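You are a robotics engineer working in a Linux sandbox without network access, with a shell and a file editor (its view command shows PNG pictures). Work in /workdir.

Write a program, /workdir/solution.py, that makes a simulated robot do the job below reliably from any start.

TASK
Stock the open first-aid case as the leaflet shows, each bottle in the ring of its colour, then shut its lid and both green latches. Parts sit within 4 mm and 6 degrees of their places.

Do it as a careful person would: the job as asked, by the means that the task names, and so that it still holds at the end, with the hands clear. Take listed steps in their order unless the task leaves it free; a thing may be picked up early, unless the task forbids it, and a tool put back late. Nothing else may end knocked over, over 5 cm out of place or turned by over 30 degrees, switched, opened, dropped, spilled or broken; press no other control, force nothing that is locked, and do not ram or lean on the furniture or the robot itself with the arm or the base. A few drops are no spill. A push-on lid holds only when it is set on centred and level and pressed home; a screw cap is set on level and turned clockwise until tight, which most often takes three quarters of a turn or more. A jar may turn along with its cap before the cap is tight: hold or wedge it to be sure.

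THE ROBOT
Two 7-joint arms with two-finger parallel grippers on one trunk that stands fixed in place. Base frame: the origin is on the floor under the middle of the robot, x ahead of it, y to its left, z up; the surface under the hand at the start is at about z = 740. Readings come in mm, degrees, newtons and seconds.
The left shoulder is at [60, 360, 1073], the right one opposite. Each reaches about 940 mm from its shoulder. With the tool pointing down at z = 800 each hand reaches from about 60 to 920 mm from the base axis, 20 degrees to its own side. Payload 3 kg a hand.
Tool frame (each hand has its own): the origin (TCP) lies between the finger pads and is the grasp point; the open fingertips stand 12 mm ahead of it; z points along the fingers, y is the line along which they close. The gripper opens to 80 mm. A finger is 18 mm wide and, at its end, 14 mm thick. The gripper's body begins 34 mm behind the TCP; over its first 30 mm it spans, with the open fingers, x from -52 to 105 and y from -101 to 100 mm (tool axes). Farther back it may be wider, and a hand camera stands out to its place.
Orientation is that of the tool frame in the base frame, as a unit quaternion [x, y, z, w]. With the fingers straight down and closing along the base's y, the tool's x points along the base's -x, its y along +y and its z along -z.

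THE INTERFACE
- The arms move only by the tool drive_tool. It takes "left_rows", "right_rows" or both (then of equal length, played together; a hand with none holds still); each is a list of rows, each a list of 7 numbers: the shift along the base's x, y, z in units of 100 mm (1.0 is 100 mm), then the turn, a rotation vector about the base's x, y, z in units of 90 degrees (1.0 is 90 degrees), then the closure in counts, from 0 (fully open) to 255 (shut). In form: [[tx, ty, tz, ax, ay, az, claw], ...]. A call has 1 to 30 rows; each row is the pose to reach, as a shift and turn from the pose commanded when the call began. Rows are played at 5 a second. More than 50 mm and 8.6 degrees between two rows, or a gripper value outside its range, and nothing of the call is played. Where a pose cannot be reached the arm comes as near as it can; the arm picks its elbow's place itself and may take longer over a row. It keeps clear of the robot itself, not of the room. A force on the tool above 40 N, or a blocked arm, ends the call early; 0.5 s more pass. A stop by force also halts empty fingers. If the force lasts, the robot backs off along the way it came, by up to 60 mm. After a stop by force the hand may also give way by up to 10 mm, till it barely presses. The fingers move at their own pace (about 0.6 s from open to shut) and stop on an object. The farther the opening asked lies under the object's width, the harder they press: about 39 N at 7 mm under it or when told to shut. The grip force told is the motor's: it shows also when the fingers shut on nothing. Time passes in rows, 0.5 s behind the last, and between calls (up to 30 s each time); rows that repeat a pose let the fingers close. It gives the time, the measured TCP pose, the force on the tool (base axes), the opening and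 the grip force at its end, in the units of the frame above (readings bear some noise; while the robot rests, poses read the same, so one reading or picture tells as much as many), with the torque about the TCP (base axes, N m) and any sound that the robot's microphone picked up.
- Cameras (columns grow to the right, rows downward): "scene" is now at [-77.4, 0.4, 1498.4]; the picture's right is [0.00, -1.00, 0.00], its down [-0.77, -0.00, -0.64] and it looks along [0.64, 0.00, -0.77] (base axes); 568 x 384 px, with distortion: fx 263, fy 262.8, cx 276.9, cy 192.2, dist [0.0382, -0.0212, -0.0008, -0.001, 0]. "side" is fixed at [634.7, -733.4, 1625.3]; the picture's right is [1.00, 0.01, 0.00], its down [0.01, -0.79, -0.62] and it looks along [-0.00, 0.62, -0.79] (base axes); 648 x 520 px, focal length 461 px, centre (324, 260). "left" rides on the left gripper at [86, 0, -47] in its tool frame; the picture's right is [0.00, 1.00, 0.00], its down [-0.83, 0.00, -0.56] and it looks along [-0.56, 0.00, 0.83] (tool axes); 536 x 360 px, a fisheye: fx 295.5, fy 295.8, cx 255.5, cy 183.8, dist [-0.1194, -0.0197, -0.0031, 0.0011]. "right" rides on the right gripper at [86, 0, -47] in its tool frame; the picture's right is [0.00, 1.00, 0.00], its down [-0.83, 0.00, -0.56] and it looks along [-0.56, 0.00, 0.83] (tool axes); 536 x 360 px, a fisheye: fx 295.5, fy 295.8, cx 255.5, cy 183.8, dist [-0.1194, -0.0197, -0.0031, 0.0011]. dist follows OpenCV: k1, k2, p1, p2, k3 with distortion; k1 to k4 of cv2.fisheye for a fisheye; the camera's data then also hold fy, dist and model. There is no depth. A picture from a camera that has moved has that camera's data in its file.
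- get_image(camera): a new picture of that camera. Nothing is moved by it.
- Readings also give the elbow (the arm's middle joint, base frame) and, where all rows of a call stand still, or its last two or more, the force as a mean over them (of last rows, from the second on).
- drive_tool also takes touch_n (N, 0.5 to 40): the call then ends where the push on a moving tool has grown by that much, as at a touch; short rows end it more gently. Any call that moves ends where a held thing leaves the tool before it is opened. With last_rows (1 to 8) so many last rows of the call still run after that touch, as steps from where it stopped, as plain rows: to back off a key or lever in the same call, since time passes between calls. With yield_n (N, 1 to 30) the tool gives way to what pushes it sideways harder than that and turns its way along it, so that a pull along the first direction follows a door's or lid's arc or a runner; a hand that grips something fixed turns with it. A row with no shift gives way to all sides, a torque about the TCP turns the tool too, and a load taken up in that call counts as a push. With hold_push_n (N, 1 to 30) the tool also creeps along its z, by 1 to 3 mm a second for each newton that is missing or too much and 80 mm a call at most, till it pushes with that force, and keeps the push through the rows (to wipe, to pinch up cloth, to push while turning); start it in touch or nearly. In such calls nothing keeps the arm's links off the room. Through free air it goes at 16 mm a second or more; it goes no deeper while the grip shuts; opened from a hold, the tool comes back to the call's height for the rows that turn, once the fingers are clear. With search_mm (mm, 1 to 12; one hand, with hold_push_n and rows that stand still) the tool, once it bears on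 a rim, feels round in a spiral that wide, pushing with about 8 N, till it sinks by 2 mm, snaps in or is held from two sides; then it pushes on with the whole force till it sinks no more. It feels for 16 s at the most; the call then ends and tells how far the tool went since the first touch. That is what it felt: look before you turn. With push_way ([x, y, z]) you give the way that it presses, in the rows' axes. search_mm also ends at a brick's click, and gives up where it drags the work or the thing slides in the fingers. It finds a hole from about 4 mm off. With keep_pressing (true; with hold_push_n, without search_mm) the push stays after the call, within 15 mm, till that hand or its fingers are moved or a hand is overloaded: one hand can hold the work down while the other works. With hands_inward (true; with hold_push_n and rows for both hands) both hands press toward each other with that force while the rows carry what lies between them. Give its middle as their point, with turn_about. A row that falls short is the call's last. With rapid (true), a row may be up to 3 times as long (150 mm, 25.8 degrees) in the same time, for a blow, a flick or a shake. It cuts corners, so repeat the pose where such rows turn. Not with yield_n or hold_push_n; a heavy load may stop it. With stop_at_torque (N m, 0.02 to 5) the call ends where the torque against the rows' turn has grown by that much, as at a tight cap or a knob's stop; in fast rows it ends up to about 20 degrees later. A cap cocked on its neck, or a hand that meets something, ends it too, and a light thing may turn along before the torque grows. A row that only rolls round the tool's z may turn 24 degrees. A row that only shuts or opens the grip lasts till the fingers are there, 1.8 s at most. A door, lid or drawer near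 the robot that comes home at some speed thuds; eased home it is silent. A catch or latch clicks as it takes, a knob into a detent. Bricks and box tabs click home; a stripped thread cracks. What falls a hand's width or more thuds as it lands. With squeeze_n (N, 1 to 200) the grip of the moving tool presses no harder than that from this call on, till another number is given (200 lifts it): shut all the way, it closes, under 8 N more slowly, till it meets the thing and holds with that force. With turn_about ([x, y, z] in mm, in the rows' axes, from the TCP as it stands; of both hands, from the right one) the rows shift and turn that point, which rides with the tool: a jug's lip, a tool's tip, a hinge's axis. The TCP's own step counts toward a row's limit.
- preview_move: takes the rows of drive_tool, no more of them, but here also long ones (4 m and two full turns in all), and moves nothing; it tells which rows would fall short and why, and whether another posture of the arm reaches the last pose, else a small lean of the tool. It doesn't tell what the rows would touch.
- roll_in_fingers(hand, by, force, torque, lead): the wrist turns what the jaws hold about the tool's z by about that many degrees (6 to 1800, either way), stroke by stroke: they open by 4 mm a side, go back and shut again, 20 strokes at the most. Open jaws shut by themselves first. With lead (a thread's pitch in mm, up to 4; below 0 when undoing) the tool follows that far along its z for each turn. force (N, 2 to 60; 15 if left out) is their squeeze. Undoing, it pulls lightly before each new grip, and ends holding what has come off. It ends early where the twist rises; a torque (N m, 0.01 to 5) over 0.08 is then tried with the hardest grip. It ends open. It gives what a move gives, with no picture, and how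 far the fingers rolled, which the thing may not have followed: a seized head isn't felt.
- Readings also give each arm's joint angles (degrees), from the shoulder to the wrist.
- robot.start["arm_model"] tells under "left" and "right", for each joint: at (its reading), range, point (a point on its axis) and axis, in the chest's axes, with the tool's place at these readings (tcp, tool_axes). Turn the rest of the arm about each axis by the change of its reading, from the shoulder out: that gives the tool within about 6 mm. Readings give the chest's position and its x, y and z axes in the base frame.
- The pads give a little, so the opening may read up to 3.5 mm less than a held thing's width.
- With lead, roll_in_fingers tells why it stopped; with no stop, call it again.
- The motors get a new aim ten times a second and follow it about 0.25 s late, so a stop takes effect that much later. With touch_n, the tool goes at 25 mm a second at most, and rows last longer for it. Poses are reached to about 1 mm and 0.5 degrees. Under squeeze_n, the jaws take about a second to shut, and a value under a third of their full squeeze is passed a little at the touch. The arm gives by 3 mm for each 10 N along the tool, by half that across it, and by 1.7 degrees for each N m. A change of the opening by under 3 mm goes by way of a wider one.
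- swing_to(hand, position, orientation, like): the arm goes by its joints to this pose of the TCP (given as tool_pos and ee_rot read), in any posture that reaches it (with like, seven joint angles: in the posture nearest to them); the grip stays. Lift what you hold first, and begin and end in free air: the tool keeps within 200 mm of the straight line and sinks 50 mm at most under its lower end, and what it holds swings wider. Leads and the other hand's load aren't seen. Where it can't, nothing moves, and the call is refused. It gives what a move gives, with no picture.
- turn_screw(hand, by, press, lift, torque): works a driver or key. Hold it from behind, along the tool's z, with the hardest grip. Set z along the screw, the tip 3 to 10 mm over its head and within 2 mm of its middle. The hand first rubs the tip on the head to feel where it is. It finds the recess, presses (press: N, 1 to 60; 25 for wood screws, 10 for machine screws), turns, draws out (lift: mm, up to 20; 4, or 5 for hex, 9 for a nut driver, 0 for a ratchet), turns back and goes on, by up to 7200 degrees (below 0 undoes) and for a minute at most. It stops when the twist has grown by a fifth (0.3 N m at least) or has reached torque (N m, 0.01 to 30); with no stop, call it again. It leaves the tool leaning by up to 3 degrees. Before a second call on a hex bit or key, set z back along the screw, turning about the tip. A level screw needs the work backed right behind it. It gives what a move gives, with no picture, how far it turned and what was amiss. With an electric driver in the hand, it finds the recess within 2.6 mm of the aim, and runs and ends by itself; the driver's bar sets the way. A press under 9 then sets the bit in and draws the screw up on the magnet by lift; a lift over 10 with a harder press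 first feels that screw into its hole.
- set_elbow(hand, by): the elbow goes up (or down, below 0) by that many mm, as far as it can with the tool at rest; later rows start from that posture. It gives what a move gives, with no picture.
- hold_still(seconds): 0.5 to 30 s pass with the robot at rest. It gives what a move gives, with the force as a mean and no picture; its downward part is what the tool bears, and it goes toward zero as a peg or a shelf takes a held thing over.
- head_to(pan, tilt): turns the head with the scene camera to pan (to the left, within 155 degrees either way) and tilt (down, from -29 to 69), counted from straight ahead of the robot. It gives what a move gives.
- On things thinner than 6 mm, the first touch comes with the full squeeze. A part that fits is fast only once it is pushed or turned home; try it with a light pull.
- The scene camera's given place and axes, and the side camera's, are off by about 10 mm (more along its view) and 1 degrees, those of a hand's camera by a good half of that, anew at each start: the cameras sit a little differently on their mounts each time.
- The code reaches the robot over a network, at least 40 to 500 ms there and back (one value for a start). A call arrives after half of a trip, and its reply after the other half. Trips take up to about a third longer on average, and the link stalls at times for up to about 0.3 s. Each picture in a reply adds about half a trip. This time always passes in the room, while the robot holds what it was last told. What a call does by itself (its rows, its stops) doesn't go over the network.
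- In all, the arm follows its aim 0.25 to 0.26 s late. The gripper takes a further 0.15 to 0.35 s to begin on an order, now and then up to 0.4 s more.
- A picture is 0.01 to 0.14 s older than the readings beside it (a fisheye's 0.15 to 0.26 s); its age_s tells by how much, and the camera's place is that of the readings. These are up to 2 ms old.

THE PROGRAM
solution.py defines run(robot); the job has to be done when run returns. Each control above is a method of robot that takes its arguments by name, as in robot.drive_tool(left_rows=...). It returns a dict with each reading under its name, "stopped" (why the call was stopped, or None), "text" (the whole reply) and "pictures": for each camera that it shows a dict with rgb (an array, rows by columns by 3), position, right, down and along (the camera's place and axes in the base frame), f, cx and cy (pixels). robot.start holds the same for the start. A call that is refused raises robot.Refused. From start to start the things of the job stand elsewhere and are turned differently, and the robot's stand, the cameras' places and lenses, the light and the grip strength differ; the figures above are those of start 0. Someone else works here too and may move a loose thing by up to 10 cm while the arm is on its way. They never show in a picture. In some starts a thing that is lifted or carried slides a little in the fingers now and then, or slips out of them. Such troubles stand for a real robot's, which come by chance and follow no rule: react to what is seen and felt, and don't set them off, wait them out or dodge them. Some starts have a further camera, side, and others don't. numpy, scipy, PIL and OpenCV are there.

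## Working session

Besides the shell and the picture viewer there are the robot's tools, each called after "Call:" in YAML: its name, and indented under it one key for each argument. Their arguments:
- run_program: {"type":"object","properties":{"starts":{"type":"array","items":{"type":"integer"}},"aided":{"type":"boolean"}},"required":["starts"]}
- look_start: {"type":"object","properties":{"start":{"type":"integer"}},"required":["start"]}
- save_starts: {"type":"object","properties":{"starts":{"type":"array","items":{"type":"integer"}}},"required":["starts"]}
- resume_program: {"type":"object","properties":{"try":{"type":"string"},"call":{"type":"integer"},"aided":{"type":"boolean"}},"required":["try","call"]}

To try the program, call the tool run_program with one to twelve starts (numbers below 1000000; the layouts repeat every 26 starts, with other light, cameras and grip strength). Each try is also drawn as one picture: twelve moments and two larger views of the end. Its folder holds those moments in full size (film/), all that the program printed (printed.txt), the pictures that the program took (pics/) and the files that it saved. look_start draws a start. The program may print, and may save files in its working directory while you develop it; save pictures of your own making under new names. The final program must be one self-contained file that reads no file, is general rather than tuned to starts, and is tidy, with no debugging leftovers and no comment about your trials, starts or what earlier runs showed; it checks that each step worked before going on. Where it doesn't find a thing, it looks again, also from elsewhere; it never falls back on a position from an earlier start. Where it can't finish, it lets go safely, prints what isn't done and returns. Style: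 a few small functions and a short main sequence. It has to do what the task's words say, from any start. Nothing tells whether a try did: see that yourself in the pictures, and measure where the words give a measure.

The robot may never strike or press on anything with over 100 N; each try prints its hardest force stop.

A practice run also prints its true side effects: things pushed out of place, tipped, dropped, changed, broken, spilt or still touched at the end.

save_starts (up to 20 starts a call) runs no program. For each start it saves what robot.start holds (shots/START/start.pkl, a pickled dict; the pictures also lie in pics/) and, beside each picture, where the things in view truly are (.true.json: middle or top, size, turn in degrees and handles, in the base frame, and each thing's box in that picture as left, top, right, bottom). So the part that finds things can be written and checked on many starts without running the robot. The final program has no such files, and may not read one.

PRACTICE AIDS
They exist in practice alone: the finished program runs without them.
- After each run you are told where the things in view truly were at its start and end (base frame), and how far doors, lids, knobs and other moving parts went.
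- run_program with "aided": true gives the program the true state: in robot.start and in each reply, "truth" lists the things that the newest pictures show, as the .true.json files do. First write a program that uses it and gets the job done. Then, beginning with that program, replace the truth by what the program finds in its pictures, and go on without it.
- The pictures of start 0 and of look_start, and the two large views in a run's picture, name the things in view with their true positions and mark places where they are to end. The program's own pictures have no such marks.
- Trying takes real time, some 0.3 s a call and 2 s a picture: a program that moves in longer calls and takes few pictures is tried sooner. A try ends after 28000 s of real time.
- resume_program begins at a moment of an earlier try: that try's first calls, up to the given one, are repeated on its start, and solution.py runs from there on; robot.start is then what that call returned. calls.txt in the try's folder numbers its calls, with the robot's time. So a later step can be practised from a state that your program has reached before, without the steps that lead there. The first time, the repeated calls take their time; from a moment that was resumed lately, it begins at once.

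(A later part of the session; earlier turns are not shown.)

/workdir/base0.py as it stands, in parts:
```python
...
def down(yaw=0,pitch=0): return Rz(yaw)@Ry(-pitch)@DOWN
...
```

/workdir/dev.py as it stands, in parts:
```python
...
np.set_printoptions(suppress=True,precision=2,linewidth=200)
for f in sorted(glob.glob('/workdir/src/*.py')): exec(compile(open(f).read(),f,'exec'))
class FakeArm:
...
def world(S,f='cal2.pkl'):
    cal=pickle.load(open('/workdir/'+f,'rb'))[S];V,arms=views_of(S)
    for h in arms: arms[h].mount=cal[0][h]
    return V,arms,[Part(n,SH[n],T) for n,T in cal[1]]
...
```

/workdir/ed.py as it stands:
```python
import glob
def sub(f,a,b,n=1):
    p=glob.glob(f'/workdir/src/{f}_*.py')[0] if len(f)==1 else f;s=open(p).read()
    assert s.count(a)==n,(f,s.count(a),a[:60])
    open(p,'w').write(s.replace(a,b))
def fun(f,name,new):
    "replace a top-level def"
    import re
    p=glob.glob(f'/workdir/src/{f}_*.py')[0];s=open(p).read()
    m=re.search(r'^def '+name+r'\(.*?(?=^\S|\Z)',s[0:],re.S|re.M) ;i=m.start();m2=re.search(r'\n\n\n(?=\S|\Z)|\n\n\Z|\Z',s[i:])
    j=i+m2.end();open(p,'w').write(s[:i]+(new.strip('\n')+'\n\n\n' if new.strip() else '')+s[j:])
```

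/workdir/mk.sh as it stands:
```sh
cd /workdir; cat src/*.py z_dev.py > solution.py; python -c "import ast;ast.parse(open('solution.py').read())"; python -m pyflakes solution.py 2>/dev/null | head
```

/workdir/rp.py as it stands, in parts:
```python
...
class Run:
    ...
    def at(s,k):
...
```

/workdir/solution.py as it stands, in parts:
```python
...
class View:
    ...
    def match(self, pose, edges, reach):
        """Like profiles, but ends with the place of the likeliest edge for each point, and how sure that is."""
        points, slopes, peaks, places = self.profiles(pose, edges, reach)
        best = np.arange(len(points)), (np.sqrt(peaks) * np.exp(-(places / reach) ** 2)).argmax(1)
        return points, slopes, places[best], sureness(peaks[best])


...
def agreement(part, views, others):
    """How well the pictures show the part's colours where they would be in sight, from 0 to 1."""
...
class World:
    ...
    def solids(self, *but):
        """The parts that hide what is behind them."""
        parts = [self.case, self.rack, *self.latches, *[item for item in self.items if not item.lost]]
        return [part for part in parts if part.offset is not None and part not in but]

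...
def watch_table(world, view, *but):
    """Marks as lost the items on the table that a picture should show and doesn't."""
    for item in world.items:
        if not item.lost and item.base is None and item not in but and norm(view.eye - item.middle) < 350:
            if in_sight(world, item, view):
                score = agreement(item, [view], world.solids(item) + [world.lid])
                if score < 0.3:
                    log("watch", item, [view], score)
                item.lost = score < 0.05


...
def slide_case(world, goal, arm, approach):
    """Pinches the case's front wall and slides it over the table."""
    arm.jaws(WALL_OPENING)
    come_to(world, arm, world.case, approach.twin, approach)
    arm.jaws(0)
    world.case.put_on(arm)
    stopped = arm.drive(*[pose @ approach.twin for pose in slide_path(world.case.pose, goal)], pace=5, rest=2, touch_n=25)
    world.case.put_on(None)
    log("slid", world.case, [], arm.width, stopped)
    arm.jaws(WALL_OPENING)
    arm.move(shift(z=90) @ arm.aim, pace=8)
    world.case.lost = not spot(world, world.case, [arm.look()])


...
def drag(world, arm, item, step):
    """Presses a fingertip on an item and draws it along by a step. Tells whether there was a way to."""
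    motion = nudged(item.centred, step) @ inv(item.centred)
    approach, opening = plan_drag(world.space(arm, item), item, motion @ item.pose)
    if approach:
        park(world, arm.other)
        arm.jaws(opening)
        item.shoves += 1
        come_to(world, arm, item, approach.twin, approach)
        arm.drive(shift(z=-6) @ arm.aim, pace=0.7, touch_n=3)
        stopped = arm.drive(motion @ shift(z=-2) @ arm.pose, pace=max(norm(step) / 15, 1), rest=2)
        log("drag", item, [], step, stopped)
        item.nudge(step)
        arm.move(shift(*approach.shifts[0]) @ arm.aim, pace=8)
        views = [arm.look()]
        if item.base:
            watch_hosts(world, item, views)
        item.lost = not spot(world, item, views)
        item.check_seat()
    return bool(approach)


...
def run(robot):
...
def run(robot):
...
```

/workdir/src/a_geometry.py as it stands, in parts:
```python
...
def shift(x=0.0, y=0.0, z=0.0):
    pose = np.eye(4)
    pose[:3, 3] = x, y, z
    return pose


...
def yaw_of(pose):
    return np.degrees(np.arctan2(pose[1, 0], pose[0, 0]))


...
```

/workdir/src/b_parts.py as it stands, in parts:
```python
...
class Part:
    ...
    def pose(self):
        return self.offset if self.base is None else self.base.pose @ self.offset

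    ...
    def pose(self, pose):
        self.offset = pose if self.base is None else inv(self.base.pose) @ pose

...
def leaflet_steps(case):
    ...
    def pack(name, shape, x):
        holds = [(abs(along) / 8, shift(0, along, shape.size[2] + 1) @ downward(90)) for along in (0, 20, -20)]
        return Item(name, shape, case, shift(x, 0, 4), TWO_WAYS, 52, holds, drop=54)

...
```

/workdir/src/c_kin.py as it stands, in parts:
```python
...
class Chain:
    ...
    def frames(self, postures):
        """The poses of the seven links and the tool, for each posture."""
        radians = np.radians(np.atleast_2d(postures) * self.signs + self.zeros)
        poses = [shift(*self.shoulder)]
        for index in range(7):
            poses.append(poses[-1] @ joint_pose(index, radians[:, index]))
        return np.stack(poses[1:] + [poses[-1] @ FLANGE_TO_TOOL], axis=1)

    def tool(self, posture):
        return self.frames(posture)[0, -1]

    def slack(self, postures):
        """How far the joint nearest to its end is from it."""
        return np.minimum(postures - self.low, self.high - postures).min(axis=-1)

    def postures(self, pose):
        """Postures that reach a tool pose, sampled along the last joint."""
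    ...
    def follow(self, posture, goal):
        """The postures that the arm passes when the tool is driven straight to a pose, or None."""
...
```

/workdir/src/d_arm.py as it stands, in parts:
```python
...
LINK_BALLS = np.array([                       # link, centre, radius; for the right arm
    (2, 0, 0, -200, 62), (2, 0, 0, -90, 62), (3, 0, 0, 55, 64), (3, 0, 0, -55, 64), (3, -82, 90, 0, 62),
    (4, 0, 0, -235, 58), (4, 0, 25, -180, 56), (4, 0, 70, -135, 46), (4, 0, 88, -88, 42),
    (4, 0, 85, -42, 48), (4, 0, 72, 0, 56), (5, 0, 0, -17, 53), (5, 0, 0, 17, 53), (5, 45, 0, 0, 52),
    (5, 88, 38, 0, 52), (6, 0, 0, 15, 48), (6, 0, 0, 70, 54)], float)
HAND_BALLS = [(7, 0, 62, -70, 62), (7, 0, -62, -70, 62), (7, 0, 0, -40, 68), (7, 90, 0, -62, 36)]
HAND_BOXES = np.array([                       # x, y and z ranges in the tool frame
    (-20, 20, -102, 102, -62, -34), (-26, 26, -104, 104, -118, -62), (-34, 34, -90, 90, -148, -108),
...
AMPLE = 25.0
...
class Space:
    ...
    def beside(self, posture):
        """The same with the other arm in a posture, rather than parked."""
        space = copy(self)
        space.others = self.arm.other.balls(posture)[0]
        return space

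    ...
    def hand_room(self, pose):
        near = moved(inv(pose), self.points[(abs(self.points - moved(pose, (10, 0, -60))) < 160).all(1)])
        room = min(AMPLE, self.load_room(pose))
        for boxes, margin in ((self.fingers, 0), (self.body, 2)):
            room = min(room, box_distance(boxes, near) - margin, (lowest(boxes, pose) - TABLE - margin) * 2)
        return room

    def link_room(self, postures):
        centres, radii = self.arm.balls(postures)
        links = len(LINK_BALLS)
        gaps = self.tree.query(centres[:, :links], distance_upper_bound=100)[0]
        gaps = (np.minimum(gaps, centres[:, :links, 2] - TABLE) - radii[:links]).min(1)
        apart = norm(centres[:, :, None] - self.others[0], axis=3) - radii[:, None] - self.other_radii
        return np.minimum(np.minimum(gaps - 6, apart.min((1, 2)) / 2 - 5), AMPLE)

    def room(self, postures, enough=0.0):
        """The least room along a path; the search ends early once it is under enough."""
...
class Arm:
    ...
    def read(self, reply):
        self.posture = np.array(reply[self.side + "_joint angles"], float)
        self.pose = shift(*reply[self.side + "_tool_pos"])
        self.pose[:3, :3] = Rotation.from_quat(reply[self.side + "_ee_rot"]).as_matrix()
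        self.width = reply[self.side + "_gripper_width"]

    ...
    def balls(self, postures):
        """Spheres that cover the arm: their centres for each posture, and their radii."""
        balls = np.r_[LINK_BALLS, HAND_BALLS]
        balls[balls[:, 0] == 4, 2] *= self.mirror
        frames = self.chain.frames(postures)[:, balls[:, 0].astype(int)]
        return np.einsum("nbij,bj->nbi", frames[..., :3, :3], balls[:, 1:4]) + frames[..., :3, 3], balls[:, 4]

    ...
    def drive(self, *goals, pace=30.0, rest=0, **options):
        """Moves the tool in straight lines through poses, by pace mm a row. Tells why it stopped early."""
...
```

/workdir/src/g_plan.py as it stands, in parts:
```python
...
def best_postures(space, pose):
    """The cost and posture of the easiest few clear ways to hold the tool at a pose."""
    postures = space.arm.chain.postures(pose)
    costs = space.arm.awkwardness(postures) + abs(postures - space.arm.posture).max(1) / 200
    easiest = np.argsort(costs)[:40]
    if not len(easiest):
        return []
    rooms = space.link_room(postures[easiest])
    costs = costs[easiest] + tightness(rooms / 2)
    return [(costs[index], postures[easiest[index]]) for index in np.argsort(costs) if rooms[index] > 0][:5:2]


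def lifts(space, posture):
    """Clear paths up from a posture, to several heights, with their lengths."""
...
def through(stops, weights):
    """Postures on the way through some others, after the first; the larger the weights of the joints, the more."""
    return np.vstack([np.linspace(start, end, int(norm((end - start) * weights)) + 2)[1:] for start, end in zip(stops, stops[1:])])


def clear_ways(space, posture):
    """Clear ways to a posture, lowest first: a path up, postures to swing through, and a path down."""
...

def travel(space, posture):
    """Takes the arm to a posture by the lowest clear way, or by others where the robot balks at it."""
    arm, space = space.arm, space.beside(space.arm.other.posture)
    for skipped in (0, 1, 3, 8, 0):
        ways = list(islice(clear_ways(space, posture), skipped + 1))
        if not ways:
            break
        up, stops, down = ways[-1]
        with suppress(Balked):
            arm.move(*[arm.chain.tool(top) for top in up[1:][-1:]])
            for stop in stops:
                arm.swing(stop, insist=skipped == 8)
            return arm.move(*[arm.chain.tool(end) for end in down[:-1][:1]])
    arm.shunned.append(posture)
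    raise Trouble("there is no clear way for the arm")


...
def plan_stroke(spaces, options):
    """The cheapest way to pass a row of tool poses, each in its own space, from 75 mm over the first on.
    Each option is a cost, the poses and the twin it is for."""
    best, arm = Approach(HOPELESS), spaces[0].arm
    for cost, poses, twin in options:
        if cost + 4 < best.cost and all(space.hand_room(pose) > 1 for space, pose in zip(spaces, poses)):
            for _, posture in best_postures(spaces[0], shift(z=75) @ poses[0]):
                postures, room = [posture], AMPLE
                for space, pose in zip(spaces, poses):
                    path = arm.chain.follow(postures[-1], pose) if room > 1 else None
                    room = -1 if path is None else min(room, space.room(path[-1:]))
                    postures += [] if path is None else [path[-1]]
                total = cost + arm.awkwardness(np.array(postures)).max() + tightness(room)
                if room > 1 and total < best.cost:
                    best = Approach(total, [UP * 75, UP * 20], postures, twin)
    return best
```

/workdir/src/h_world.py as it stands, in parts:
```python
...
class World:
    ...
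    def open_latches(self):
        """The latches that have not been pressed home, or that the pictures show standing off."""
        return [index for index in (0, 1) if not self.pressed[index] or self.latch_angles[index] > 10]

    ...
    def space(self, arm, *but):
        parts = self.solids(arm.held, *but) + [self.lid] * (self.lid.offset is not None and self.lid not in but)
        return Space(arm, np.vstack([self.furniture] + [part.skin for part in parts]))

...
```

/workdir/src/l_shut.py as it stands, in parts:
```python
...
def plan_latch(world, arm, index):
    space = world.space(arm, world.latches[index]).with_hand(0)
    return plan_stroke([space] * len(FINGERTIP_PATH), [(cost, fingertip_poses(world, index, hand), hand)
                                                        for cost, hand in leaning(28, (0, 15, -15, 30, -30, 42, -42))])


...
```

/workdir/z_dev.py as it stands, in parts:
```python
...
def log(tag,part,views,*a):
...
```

```bash
cd /workdir && grep -n "def park" -A22 src/h_world.py; grep -n "def looks_at" -A22 src/h_world.py; cat > t16.py <<'E'
from rp import *
import dev;dev.log=lambda *a:None
R=Run('029_start64')
for k in (316,317,318,326):
    w,it,V=R.at(k);print(k,[(a.posture,a.pose[:3,3],a.width) for a in w.arms])
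w,it,V=R.at(317)
print(w.case.pose[:3,3],yaw_of(w.case.pose),w.latch_angles,w.open_latches())
for arm in w.arms:
  for i in (0,1):
    a=plan_latch(w,arm,i)
    if a:
        sp=w.space(arm).beside(arm.other.posture)
        print(arm.side,i,a.cost,a.postures[0],arm.chain.tool(a.postures[0])[:3,3],'room',sp.room(a.postures[0][None],-99),sp.link_room(a.postures[0][None]),'here',sp.room(arm.posture[None],-99),[l for l,_ in lifts(sp,a.postures[0])],[l for l,_ in lifts(sp,arm.posture)])
w,it,V=R.at(326)
for arm in w.arms:
    sp=w.space(arm).beside(arm.other.posture);print(sp.room(arm.posture[None],-99),sp.link_room(arm.posture[None]),[l for l,_ in lifts(sp,arm.posture)],arm.parked)
E
python t16.py
```

```text
89:def park(world, arm):
90-    if abs(arm.posture - arm.parked).max() > 10:
91-        travel(world.space(arm), arm.parked)
92-
93-
94-def looks_at(world, arm, sights):
95-    """Pictures from those of some sights that the arm can get to; each is a point, a yaw, a dip and a distance."""
96-    views = []
97-    park(world, arm.other)
98-    if arm.claw and not arm.held:
99-        arm.jaws(80)
100-    leeway = list(product((0, 25, -25), (0, 70, 150), (0, 12, 24)))
101-    if len(world.furniture):
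102-        leeway += product((0, 25, -25, 50, -50, 90, -90), (0, -80), (0, -12, -22))
103-    for target, yaw, dip, distance in sights:
104-        poses = [arm.looking(np.array(target), yaw + aside, dip - flatter, distance + back) for aside, back, flatter in leeway]
105-        try:
106-            go_to(world.space(arm), poses)
107-            views.append(arm.look())
108-        except Trouble:
109-            continue
110-    return views
111-
94:def looks_at(world, arm, sights):
95-    """Pictures from those of some sights that the arm can get to; each is a point, a yaw, a dip and a distance."""
96-    views = []
97-    park(world, arm.other)
98-    if arm.claw and not arm.held:
99-        arm.jaws(80)
100-    leeway = list(product((0, 25, -25), (0, 70, 150), (0, 12, 24)))
101-    if len(world.furniture):
102-        leeway += product((0, 25, -25, 50, -50, 90, -90), (0, -80), (0, -12, -22))
103-    for target, yaw, dip, distance in sights:
104-        poses = [arm.looking(np.array(target), yaw + aside, dip - flatter, distance + back) for aside, back, flatter in leeway]
105-        try:
106-            go_to(world.space(arm), poses)
107-            views.append(arm.look())
108-        except Trouble:
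109-            continue
110-    return views
111-
112-
113-def rating(part, views, others, freedom=FLAT, axes=np.eye(3)):
114-    """Fits a part to the pictures, and tells how well its edges and colours agree with them."""
115-    return refine(part, views, others, freedom, axes) * agreement(part, views, others)
116-
316 [(array([ -4.6, -51.7,   0.2, 138.6,   0.1,  93. ,  -4.6]), array([ 330.1,  380.1, 1229.9]), 80.0), (array([  19.4,  -17.3,    0.4,  134.7,   -2.2,   61.7, -116.4]), array([ 489.8, -211.2, 1090.1]), 79.6)]
317 [(array([ -4.6, -51.6,   0.2, 138.6,   0.2,  93. ,  -4.6]), array([ 330.1,  380. , 1229.9]), 80.0), (array([ -5.2, -51.7,   0.7, 138.6,   0.4,  93. ,  -4.7]), array([ 329.9, -379.8, 1229.8]), 79.6)]
318 [(array([ -4.6, -51.6,   0.2, 138.6,   0.2,  93. ,  -4.6]), array([ 330.1,  380. , 1229.9]), 80.0), (array([ -5.2, -51.7,   0.7, 138.6,   0.4,  93. ,  -4.7]), array([ 329.9, -379.8, 1229.8]), 79.6)]
326 [(array([ 34.1,  80.9,  91.2,  72.3, -68.1, 136.1,  13.5]), array([ 214.5, -187.6,  956.4]), 79.7), (array([ -5.2, -51.6,   0.6, 138.5,   0.3,  93. ,  -4.8]), array([ 330. , -380.2, 1230.1]), 79.6)]
[397.25 -58.88 740.16] 7.2706016845277075 [0, np.float64(12.0)] [0, 1]
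left 0 5.171829072547709 [ 71.11  46.24  -6.    65.34  -6.99 106.99 -17.  ] [ 333.37 -190.34  956.37] room 1.0793565545374264 [1.08] here 25.0 [0] [0, 50]
left 1 3.694878812611616 [ 58.48  53.1   -6.42  52.22  -9.22 101.24 -29.  ] [ 491.99 -169.28  958.85] room 20.770800824549355 [20.77] here 25.0 [0, 100, 230] [0, 50]
right 0 7.725465640738667 [  5.01 -15.86   9.25 153.78  37.27  73.06  83.  ] [ 333.27 -189.53  965.06] room 25.0 [25.] here 25.0 [0, 50, 110, 180, 260] [0, 50]
right 1 4.090455224389291 [ -6.04  -4.19  24.23 142.52  39.84  43.64  71.  ] [ 491.91 -168.72  960.03] room 25.0 [25.] here 25.0 [0, 50, 110, 180, 260] [0, 50]
18.982142836620966 [18.98] [0, 100, 230, 300] [ -5.49 -51.58   0.74 138.5    0.58  93.08  -5.  ]
18.982142836620966 [18.98] [0, 50] [ -5.49 -51.58   0.74 138.5    0.58  93.08  -5.  ]
```

```bash
cd /workdir && cat > t17.py <<'E'
from rp import *
import re
for d in sorted(glob.glob('runs/028*')+glob.glob('runs/029*')):
    if 'refused' not in open(d+'/log.txt').read(): continue
    R=Run(d[5:]);n=0
    for k,r in enumerate(R.rec):
        if r['tag']=='refused':
            n+=1
            if n>6: break
            a,b=[np.array(x.split(),float) for x in re.findall(r'\[([^\]]*)\]',r['line'])]
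            s=0 if ' left ' in r['line'] else 1;arm=R.w.arms[s]
            o,ro=arm.other.balls(r['arms'][1-s][0]);P=np.linspace(a,b,15);c,rr=arm.balls(P)
            ap=(norm(c[:,:,None]-o[0],axis=3)-rr[:,None]-ro).min((1,2))
            T=arm.chain.frames(P)
            print(d[5:8],d[-2:],k,'LR'[s],a.round().astype(int),b.round().astype(int),'apart %.0f %.0f %.0f'%(ap[0],ap.min(),ap[-1]),T[0,-1,:3,3].round(),T[-1,-1,:3,3].round(),r['line'][-40:-15])
E
python t17.py | sed 's/  */ /g; s/\. / /g' | cut -c1-190
```

```text
028 69 94 R [ 3 64 50 40 -33 60 -201] [ 9 54 38 38 -15 92 -78] apart 398 350 350 [ 857 -10 1071.] [ 734 -2 1104.] .0] it found no way there
028 69 95 R [ -9 50 58 56 -32 63 -196] [ 2 42 40 59 -12 85 -79] apart 392 336 336 [ 810 -31 1181.] [ 700 -7 1117.] .6] it found no way there
028 69 96 R [ 1 53 56 37 -32 74 -200] [ 8 48 41 37 -14 100 -77] apart 391 354 354 [ 812 -33 1232.] [ 704 -13 1184.] .1] it found no way there
028 69 97 R [ 1 53 56 37 -32 74 -200] [ 9 48 40 36 -14 100 -78] apart 391 352 352 [ 812 -33 1232.] [ 703 -10 1187.] .5] it found no way there
029 62 167 L [ -81 9 83 148 1 33 -104] [-71 -11 74 120 -15 81 -34] apart 502 419 419 [495 314 892.] [ 528 378 1082.] .5] it found no way there
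029 62 168 L [-108 16 110 146 -9 42 -96] [-65 -2 65 123 -6 73 -49] apart 509 470 470 [495 314 942.] [ 538 377 1034.] .1] it found no way there
029 62 169 L [-108 16 110 146 -9 42 -96] [-87 -1 86 131 -5 44 -68] apart 509 477 477 [495 314 942.] [ 594 379 1004.] .5] it found no way there
029 64 313 L [-17 -26 89 113 5 72 101] [-48 -38 116 99 13 69 99] apart 43 39 44 [ 204 -156 1093.] [ 227 -239 1013.] .0] it found no way there
029 64 314 L [-18 -26 89 113 5 72 101] [-48 -38 116 99 13 69 99] apart 43 39 44 [ 204 -156 1092.] [ 227 -239 1013.] .0] it found no way there
029 64 320 L [ 54 54 21 64 -24 104 -187] [ 80 49 -7 76 -11 92 -92] apart 78 78 93 [ 334 -198 887.] [ 267 -208 856.] .5] it found no way there
029 64 321 L [ 54 54 21 64 -24 104 -187] [ 81 48 -8 75 -12 94 -92] apart 78 78 89 [ 334 -198 887.] [ 275 -211 876.] .5] it found no way there
029 64 322 L [ 55 51 20 63 -22 109 -188] [ 81 46 -8 74 -12 97 -92] apart 30 30 78 [ 335 -197 937.] [ 269 -214 907.] .2] it found no way there
029 64 323 L [ 55 51 20 63 -22 109 -188] [ 67 45 12 75 -16 103 -48] apart 30 30 72 [ 335 -197 937.] [ 245 -198 917.] .7] it found no way there
```

```bash
cd /workdir && cat > t16.py <<'E'
from rp import *
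import dev;dev.log=lambda *a:None
R=Run('029_start64')
w,it,V=R.at(326);arm=w.arms[0];print(arm.chain.low,arm.chain.high)
sp=w.space(arm).beside(arm.other.posture)
P=np.linspace(arm.posture,arm.parked,20);print(sp.link_room(P).round(),[round(sp.hand_room(p)) for p in arm.chain.frames(P)[:,-1]])
ups,downs=lifts(sp,arm.posture),lifts(sp,arm.parked);ch=arm.chance
for sig in (10,20,30,45):
    t=time.time();ok=[]
    for i in range(200):
        up=ups[ch.integers(len(ups))][1];down=downs[0][1]
        det=up[-1]+(down[-1]-up[-1])*ch.uniform(0,1,7)+ch.normal(0,sig,7)
        if arm.chain.slack(det)>1:
            path=through([up[-1],det,down[-1]],np.array([6,5,5,5,3,3,1.5])/10);r=sp.room(path,1)
            if r>1: ok.append(round(r))
    print(sig,ok,time.time()-t)
print([len(list(islice(clear_ways(sp,arm.parked),1))) for _ in range(5)])
E
python t16.py; tail -5 runs/029_start64/log.txt; tail -4 runs/029_start64/calls.txt
```

```text
[-164.  -99. -164.    6. -164.  -33. -209.] [164.  99. 164. 174. 164. 179. 119.]
[19. 14. 10.  9.  9. 11.  7.  7. 13. 25. 25. 25. 25. 25. 25. 25. 25. 25. 25. 25.] [25, 25, 25, 25, 25, 25, 25, 25, 25, 25, 25, 25, 25, 25, 25, 25, 25, 25, 25, 25]
10 [11, 24, 5, 8, 13, 12, 7, 10, 22, 24, 13, 24, 25, 11, 14, 11, 18, 19, 3, 6, 14, 25, 25, 11, 13, 12, 8, 25, 10, 4, 4, 24, 19, 14, 17, 9, 14, 12, 25, 3, 8, 12, 10, 12, 12, 13, 25, 5, 25, 4, 25, 24, 7, 9, 6, 9, 25, 12, 17, 11, 12, 11, 17, 24, 20, 19, 12, 16, 4, 12, 19, 18, 11, 12, 12, 23, 11, 10, 3, 12, 17, 25, 10, 5, 12, 5, 14, 2, 11, 25, 16, 2, 11, 19, 13, 17] 5.368406534194946
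20 [10, 16, 22, 11, 2, 12, 12, 24, 10, 5, 12, 17, 14, 7, 23, 14, 4, 22, 13, 25, 17, 25, 12, 25, 11, 16, 10, 20, 11, 20, 25, 18, 5, 16, 13, 13, 19, 25, 13, 13, 12, 9, 25, 23, 14, 12, 12, 10, 18, 13, 25, 24, 25, 12, 11, 4, 24, 3, 25, 6, 25, 13, 8, 8, 16, 11, 14, 11, 12, 11, 15, 1, 25, 24, 11, 11, 9] 4.845848798751831
30 [13, 16, 12, 17, 20, 13, 12, 4, 8, 15, 13, 14, 9, 21, 9, 5, 11, 7, 25, 18, 3, 5, 15, 11, 10, 25, 20, 6, 13, 12, 5, 18, 13, 2, 5, 13, 25, 8, 13, 13, 19, 12, 12, 25, 6, 14, 16, 13, 11, 19] 3.6617934703826904
45 [8, 17, 13, 2, 5, 12, 17, 12, 22, 5, 25, 16, 4, 14, 25, 16, 24, 1, 8, 11, 10, 6, 24, 5, 6, 4, 24, 16, 2, 11] 2.7720820903778076
[1, 1, 1, 1, 1]
1773s #335 TROUBLE case there is no clear way for the arm
1782s #336 TROUBLE case there is no clear way for the arm
1790s #337 TROUBLE case there is no clear way for the arm
1798s #338 TROUBLE case there is no clear way for the arm
1806s #339 TROUBLE case there is no clear way for the arm
935 1808.9 s drive_tool
936 1810.4 s drive_tool
937 1812.1 s drive_tool
938 1813.4 s drive_tool
```

```bash
cd /workdir && python - <<'E'
from ed import *
sub('d',"HAND_BOXES = np.array([ ","FOOT_BALLS = [(0, 0, 0, height, 75) for height in (0, -100, -200)]\nHAND_BOXES = np.array([ ")
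sub('d',"np.r_[LINK_BALLS, HAND_BALLS]","np.r_[LINK_BALLS, HAND_BALLS, FOOT_BALLS]")
sub('g','''    """The cost and posture of the easiest few clear ways to hold the tool at a pose."""
''','''    """The cost and posture of the easiest few clear ways to hold the tool at a pose; none close before the other arm."""
''')
sub('g',"    if not len(easiest):\n","    if not len(easiest) or pose[1, 3] * space.arm.mirror > max(60, 1.6 * pose[0, 3] - 520):\n")
sub('g','''def travel(space''','''def edge_out(space):
    """Moves the tool a little up and away from the robot, where there is room for that."""
    arm = space.arm
    for step in arm.chance.normal((40, -30 * arm.mirror, 20), 40, (12, 3)):
        path = arm.chain.follow(arm.posture, shift(*step) @ arm.pose)
        if path is not None and space.room(path[1:], 8) >= 8:
            return arm.drive(shift(*step) @ arm.pose, pace=5, touch_n=5)
    return None


def travel(space''')
sub('g',"    arm.shunned.append(posture)\n","    arm.shunned.append(posture)\n    edge_out(space)\n")
sub('g',"postures, room = [posture], AMPLE\n                for space, pose","postures, room = [posture], spaces[0].link_room(posture[None])[0]\n                for space, pose")
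E
cat > t16.py <<'E'
from rp import *
import dev;dev.log=lambda *a:None
R=Run('029_start64')
w,it,V=R.at(317)
for arm in w.arms:
  for i in (0,1):
    a=plan_latch(w,arm,i);print(arm.side,i,a.cost)
E
python t16.py; sed -n 1,58p src/h_world.py; sed -n 116,310p src/h_world.py
```

```text
left 0 70.0
left 1 3.694878812611616
right 0 7.725465640738667
right 1 4.090455224389291
# ---------------------------------------------------------------- knowing where things are

HINGE, LATCH_PIVOT = shift(0, 90, 75), shift(0, -180.7, 17.8)
WALL_GAP = 16
TABLE_LOOKS = [(450, -360, 0, 85), (800, -360, 0, 68), (830, -70, 20, 57), (640, -400, -80, 75)]


class World:
    """Both arms, and all that has been seen on the table."""

    def __init__(self, robot):
        self.arms = left, right = Arm(robot, "left"), Arm(robot, "right")
        left.other, right.other = right, left
        self.case, self.rack = Part("case", CASE), Part("rack", RACK)
        self.lid = Part("lid", LID, base=self.case)
        self.latches = [Part("latch", LATCH, base=self.lid) for _ in SIDES]
        self.steps = leaflet_steps(self.case)
        self.items = sum(self.steps, [])
        self.tray = self.items[-1].host
        self.furniture = np.zeros((0, 3))
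        self.worktop = WORKTOP
        self.lid_angle, self.latch_angles, self.pressed = np.inf, [np.inf, np.inf], [False, False]

    def set_lid(self, lid_angle, latch_angles):
        self.lid_angle, self.latch_angles = float(lid_angle), list(latch_angles)
        self.lid.offset = HINGE @ turn(x=-lid_angle)
        for latch, side, latch_angle in zip(self.latches, SIDES, latch_angles):
            latch.offset = shift(80 * side) @ LATCH_PIVOT @ turn(x=-latch_angle)

    def open_latches(self):
        """The latches that have not been pressed home, or that the pictures show standing off."""
        return [index for index in (0, 1) if not self.pressed[index] or self.latch_angles[index] > 10]

    def solids(self, *but):
        """The parts that hide what is behind them."""
        parts = [self.case, self.rack, *self.latches, *[item for item in self.items if not item.lost]]
        return [part for part in parts if part.offset is not None and part not in but]

    def stand_in(self, part):
        """A copy of a part to fit to pictures, and the parts that may hide it. The rims of the case and of the
        tray in it are so close and alike that both count as one."""
        guess, whole = copy(part), part is self.case is self.tray.base and self.tray.miss()[0] < 4
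        guess.shape = CASE_WITH_TRAY if whole else part.shape
        return guess, self.solids(part, *[self.tray][:int(whole)])

    def kit(self):
        """The case and all that moves along with it."""
        return [self.case, self.lid, *self.latches, *[item for item in self.items if isinstance(item.base, Part)]]

    def kit_shape(self):
        """How the case and all that moves along with it look from above."""
        shape, inward, kit = copy(CASE), inv(self.case.pose), self.kit()
        skin = np.vstack([part.skin for part in kit])
        bare = ~np.any([part.hides(self.case.middle + UP * 600, skin) for part in kit if part is not self.lid], axis=0)
        shape.skin = moved(inward, skin)[bare]
        shape.normals = np.vstack([part.shape.normals @ (inward @ part.pose)[:3, :3].T for part in kit])[bare]
        shape.colours = np.concatenate([part.shape.colours for part in kit])[bare]
        return shape


def greenness(views, points):
    """How green the pictures are at each row of points."""
    total, count = 0, 1e-6
    for view in views:
        pixels = view.project(points)
        red, green, blue = np.moveaxis(sample(view.rgb, pixels) / view.arm.white + 0.04, -1, 0)
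        seen = sample(view.open, pixels)
        total, count = total + (np.clip(np.log(green / np.maximum(red, blue)), 0, 0.3) * seen).sum(-1), count + seen.sum(-1)
    return total / count / 0.3


def find_lid(world, views):
    """Reads the angles of the lid and its latches off their green, and tells how much of it there was."""
    lids, flaps = np.arange(0, 125.0), np.arange(0, 125.0, 3)
    flap = np.array(list(product((-18, 0, 18), [0], spread(-38, -2, 6))))
    flap = np.array([[moved(shift(80 * side) @ LATCH_PIVOT @ turn(x=-by), flap) for by in flaps] for side in SIDES])
    poses = [world.case.pose @ HINGE @ turn(x=-by) for by in lids]
    rims = greenness(views, np.array([moved(pose, LID_RIM.rims[::3, :3]) for pose in poses]))
    latches = greenness(views, np.array([moved(pose, flap) for pose in poses]))
    scores = 2 * rims + latches.max(2).mean(1)
    world.set_lid(lids[scores.argmax()], [np.median(flaps[(row >= row.max() * 0.97) & (abs(flaps - flaps[row.argmax()]) < 25)])
                                          if row.max() > 0.25 else min(last, 65)
                                          for row, last in zip(latches[scores.argmax()], world.latch_angles)])
    return scores.max()


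def find_case(world, views):
    """Finds the case anywhere on the table. Its lid tells its back from its front."""
    case, found = world.case, []
    for case.pose in ColourMap(views, WORKTOP).guesses(CASE, np.eye(4), np.arange(0, 180, 4), lambda spots: world.on_table(spots, 100), 12):
        share = refine(case, views, [], FLAT * 2.5)
        for case.pose in [case.pose @ twin for twin in TWO_WAYS]:
            found.append((share * find_lid(world, views), case.pose))
    score, case.pose = max(found, key=lambda guess: guess[0])
    find_lid(world, views)
    return score


def case_sights(world, arm):
    return [(world.case.middle, yaw * arm.mirror, dip, 400) for yaw, dip in ((-70, 80), (10, 62), (100, 70))]


def meet_the_case(world):
    """Finds the case, and calibrates the hands' cameras on it. Gives the pictures taken."""
    views = []
    for arm in world.arms:
        arm.move(shift(z=max(TABLE + 440 - arm.pose[2, 3], 0)) @ arm.pose)
    for x, yaw, enough in ((540, 55, 0.3), (600, 0, 0.25), (450, 100, 0.15)):
        for arm in world.arms:
            views += looks_at(world, arm, [((x, 30, TABLE), yaw * arm.mirror, 64, 590)])
            own = [view for view in views if view.arm is arm]
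            arm.white = usual_colour(own, table_grid([(300, -500), (900, 500)], cell=15), []) * WHITE_OVER_WOOD
            find_pads(own)
        if find_case(world, views) > enough:
            break
    else:
        raise Trouble("the case is nowhere to be seen")
    for arm in world.arms[::-1]:
        views += looks_at(world, arm, case_sights(world, arm) + table_sights(arm))
        own = [view for view in views if view.arm is arm]
        floor = moved(world.case.pose, table_grid([(-110, -55), (110, 55)], 4 - TABLE, 8))
        arm.white = usual_colour(own, floor, [world.case, world.lid])
        find_pads(own)
    refine(world.case, views, [], FLAT * 1.5)
    if calibrate(views, [world.case], (8, 6, 5, 4, 3, 3, 2, 2, 1.5, 1.5)) < 0.35:
        raise Trouble("the cameras could not be calibrated")
    find_lid(world, views)
    world.case.lost = False
    return views


def table_sights(arm, aside=0):
    return [((x, y * arm.mirror, TABLE), (yaw + aside) * arm.mirror, dip, 420 / np.sin(np.radians(dip)))
            for x, y, yaw, dip in TABLE_LOOKS]


def tried(world, views, shape, pose, freedom, axes):
    """The rating of a shape near a guessed pose, and the pose that fits best there."""
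    part, others = Part("guess", shape, pose), [world.case, *world.latches]
    return rating(part, nearest_views(views, part.middle, others + [world.lid]), others, freedom, axes), part.pose


def candidates(world, colours, shape, lies, is_round):
    """The ratings and poses of the places where a shape may lie, best first."""
    found = []
    for lie in lies:
        yaws = np.zeros(1) if is_round and abs(lie[2, 2]) > 0.5 else np.arange(0, 360, 6)
        freedom = FLAT * np.r_[0.8 + abs(lie[:2, :3]) @ shape.size / 70, 1, 1, 1, 1.2 if len(yaws) > 1 else 0.001]
        found += [tried(world, colours.views, shape, pose, freedom, (pose @ inv(lie))[:3, :3])
                  for pose in colours.guesses(shape, lie, yaws, world.on_table, 6)]
    return sorted(found, key=lambda guess: -guess[0])


def is_taken(world, item, pose):
    """Whether something other than its hosts is known to be where an item would be."""
    points = moved(pose, item.shape.skin[::7])
    return any((part.shape.distance(moved(inv(part.pose), points)) < (-1 if part in (item.host, world.case) else 3)).mean() > 0.3
               for part in world.solids(item))


def find_items(world, colours, items, upright, enough):
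    """Seeks lost items in a colour map, large ones first."""
    for item in sorted(items, key=lambda item: -norm(item.shape.size)):
        for score, pose in candidates(world, colours, item.shape, item.lies[:1 if upright else None], item.round):
            if score > enough and not is_taken(world, item, pose) and not world.in_case(pose[:3, 3]):
                item.base, item.pose, item.lost = None, pose, False
                break


def levelled(world, item, pose):
    """The pose next to another in which an item lies level, and whether that rests it on the table or the case's floor."""
    ups = [*np.eye(3), *-np.eye(3)] + [unit(pose[2, :3] * [1, 1, 0])] * item.round
    up = pose[:3, :3] @ max(ups, key=lambda up: up @ pose[2, :3])
    part = Part("guess", item.shape, pose)
    part.nudge(np.r_[0, 0, 0, unit(np.cross(up, UP)) * angle(up, UP)])
    gap = part.skin[:, 2].min() - TABLE - 4 * world.in_case(part.middle)
    return (shift(z=-gap) @ part.pose, True) if gap < 8 else (part.pose, False)


def locate(world, item, views, centre):
    """Seeks a lost item near a point: where it was, at its seat, on the table, and wherever else it may have fallen."""
    def fit(pose, freedom, bonus):
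        part = Part("guess", item.shape, pose)
        score = track(part, views, others, freedom) * agreement(part, views, others) ** 0.5
        return score * bonus * (not is_taken(world, item, part.pose)), part.pose

    others, colours = world.solids(item), ColourMap(views, centre[:2] + [[-200], [200]], [world.case])
    fits = [fit(pose, FLAT, 1.25) for _, pose in candidates(world, colours, item.shape, item.lies, item.round)[:3]
            if not world.in_case(pose[:3, 3])]
    fits += [fit(item.pose, FLAT / 3, 1.25), fit(item.host.pose @ item.seat, FLAT / 3, 1.25 * world.in_case(centre, 60))]
    if max(score for score, _ in fits) < 0.7:
        for pose in Hunt(views, item.shape, others).guesses(shift(*centre + UP * 25), (80, 80, 35, 120, 120, 120), np.eye(3), 8):
            fits.append(fit(fit(pose, LOOSE * 1.5, 1)[1], LOOSE, 1))
            pose, grounded = levelled(world, item, fits[-1][1])
            fits.append(fit(pose, FLAT + [0, 0, 4 * (not grounded), 0, 0, 0], 1.12))
    score, pose = max(fits, key=lambda fit: fit[0])
    if score > 0.4 - 0.04 * min(item.searches, 2):
        item.base, item.lost = None, False
        item.pose = max((pose @ twin for twin in item.twins), key=lambda pose: pose[2, 2].round(3))
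        if world.in_case(item.middle):
            item.put_on(item.host if item.miss()[0] < 40 else world.case)
        item.check_seat()
    log("seek", item, views, item.lost, score, moved(pose, item.shape.middle) - centre, item.tilt, item.seated)


def find_rack(world, colours, enough):
    """Finds the rack with its dividers, taking care not to mistake one of them for the other."""
    _, pose = candidates(world, colours, FULL_RACK, ONE_WAY, False)[0]
    score, pose = max((tried(world, colours.views, FULL_RACK, pose @ shift(x, y) @ twin, FLAT * [3, 1, 1, 1, 1, 1], pose[:3, :3])
                       for x, y, twin in product((0, 25, -25), (0, 50, -50), TWO_WAYS)), key=lambda guess: guess[0])
    if score > enough:
        world.rack.pose = pose
        for divider, side in zip(world.items, SIDES):
            divider.pose, divider.lost = pose @ shift(0, 25 * side, 6), False


def blobs(mask, width):
    """A mask without what is narrower than a width."""
    return cv2.morphologyEx(mask.astype(np.uint8), cv2.MORPH_OPEN, np.ones((int(width / CELL) | 1,) * 2))


def map_worktop(world, colours):
    wood = table_grid(WORKTOP)[blobs(colours.layer("wood", 0) > 0.25, 40) > 0, :2]
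    world.worktop = np.array([wood.min(0), wood.max(0)])


def map_furniture(world, colours):
    """Takes the table's far and left ends for walls, and all else on it that is neither wood nor known for heaps."""
    spots, (far, left) = table_grid(WORKTOP), world.worktop[1] + WALL_GAP
    heights = spread(TABLE, TABLE + 800, 16)
    walls = [*product([far], spread(WORKTOP[0, 1], left, 16), heights[:30]), *product(spread(0, far, 16), [left], heights)]
    known = cKDTree(np.vstack([part.skin for part in world.solids() + [world.lid]])[:, :2])
    unknown = known.query(spots[..., :2], distance_upper_bound=16)[0] > 15
    strange = 1 - blobs(1 - blobs((colours.layer("wood", 0) < 0.1) & unknown & (spots[..., 0] > 320), 24), 50)
    tops = np.clip((distance_transform_edt(strange, (CELL, CELL * 5)) - CELL) * 1.75, 46, 280)
    heaps = (spots + tops[..., None] * UP)[::2, ::2][strange[::2, ::2] > 0]
    heaps = heaps[(heaps[:, :2] < world.worktop[1] - 8).all(1)]
    world.furniture = np.vstack([walls, heaps, heaps - UP * 15, heaps - UP * 30])


def take_stock(world, views):
    """Finds everything on the table."""
    colours = ColourMap(views, WORKTOP, [world.case, world.lid])
    map_worktop(world, colours)
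    find_rack(world, colours, 0.2)
    find_items(world, colours, world.items[2:], True, 0.15)
    map_furniture(world, colours)
```

```bash
cd /workdir && sed -i 's/holds, drop=54)/holds, drop=56)/' src/b_parts.py && sh mk.sh; ls runs/029_start54 runs/029_start54/film | head -40; ls runs/029_start54/pics | tail -4; df -h /workdir | tail -1; du -sh runs
```

```text
runs/029_start54:
calls.txt
film
film.png
log.txt
pics
printed.txt
rec.pkl
solution.py

runs/029_start54/film:
00_0s.png
01_56s.png
02_122s.png
03_200s.png
04_313s.png
05_438s.png
06_678s.png
07_879s.png
08_1095s.png
09_1348s.png
10_1576s.png
11_1888s.png
985_left.json
985_left.png
991_right.json
991_right.png
/dev/vda        252G   12G   70G  15% /
10G	runs
```

```bash
cd /workdir && cat > final.py <<'E'
import glob,re,sys,subprocess
s=''.join(open(f).read() for f in sorted(glob.glob('src/*.py')))
s=s.replace("""                score = agreement(item, [view], world.solids(item) + [world.lid])
                if score < 0.3:
                    log("watch", item, [view], score)
                item.lost = score < 0.05
""","""                item.lost = agreement(item, [view], world.solids(item) + [world.lid]) < 0.05
""")
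s=s.replace("stopped = arm.drive(*[pose @ approach.twin","arm.drive(*[pose @ approach.twin").replace("stopped = arm.drive(motion","arm.drive(motion")
s=''.join(l for l in s.splitlines(True) if not re.match(r'\s*log\(',l) and not l.rstrip().endswith('# log'))
s=s.rstrip('\n')+'\n'
out=sys.argv[1] if sys.argv[1:] else 'solution.py'
open(out,'w').write(s);compile(s,out,'exec')
print(len(s.splitlines()),'lines',subprocess.run(['python','-m','pyflakes',out],capture_output=True,text=True))
E
python final.py final_try.py; head -30 final_try.py
```

```text
2511 lines CompletedProcess(args=['python', '-m', 'pyflakes', 'final_try.py'], returncode=1, stdout='', stderr='
python3.13: No module named pyflakes\n')
"""Stocks the first-aid case as its leaflet shows, then shuts the lid and both latches.

Lengths are in mm, angles in degrees and forces in N. A pose is a 4 x 4 matrix.
"""
import time
from collections import namedtuple
from contextlib import contextmanager, suppress
from copy import copy
from functools import cache
from itertools import cycle, islice, product, repeat

import cv2
import numpy as np
from numpy.linalg import inv, norm
from scipy.ndimage import distance_transform_edt
from scipy.spatial import cKDTree
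from scipy.spatial.transform import Rotation

TABLE = 740.0
UP = np.array([0.0, 0.0, 1.0])


class Trouble(Exception):
    """A step did not work."""


class Balked(Trouble):
    """The robot would not go the way that was asked."""
```

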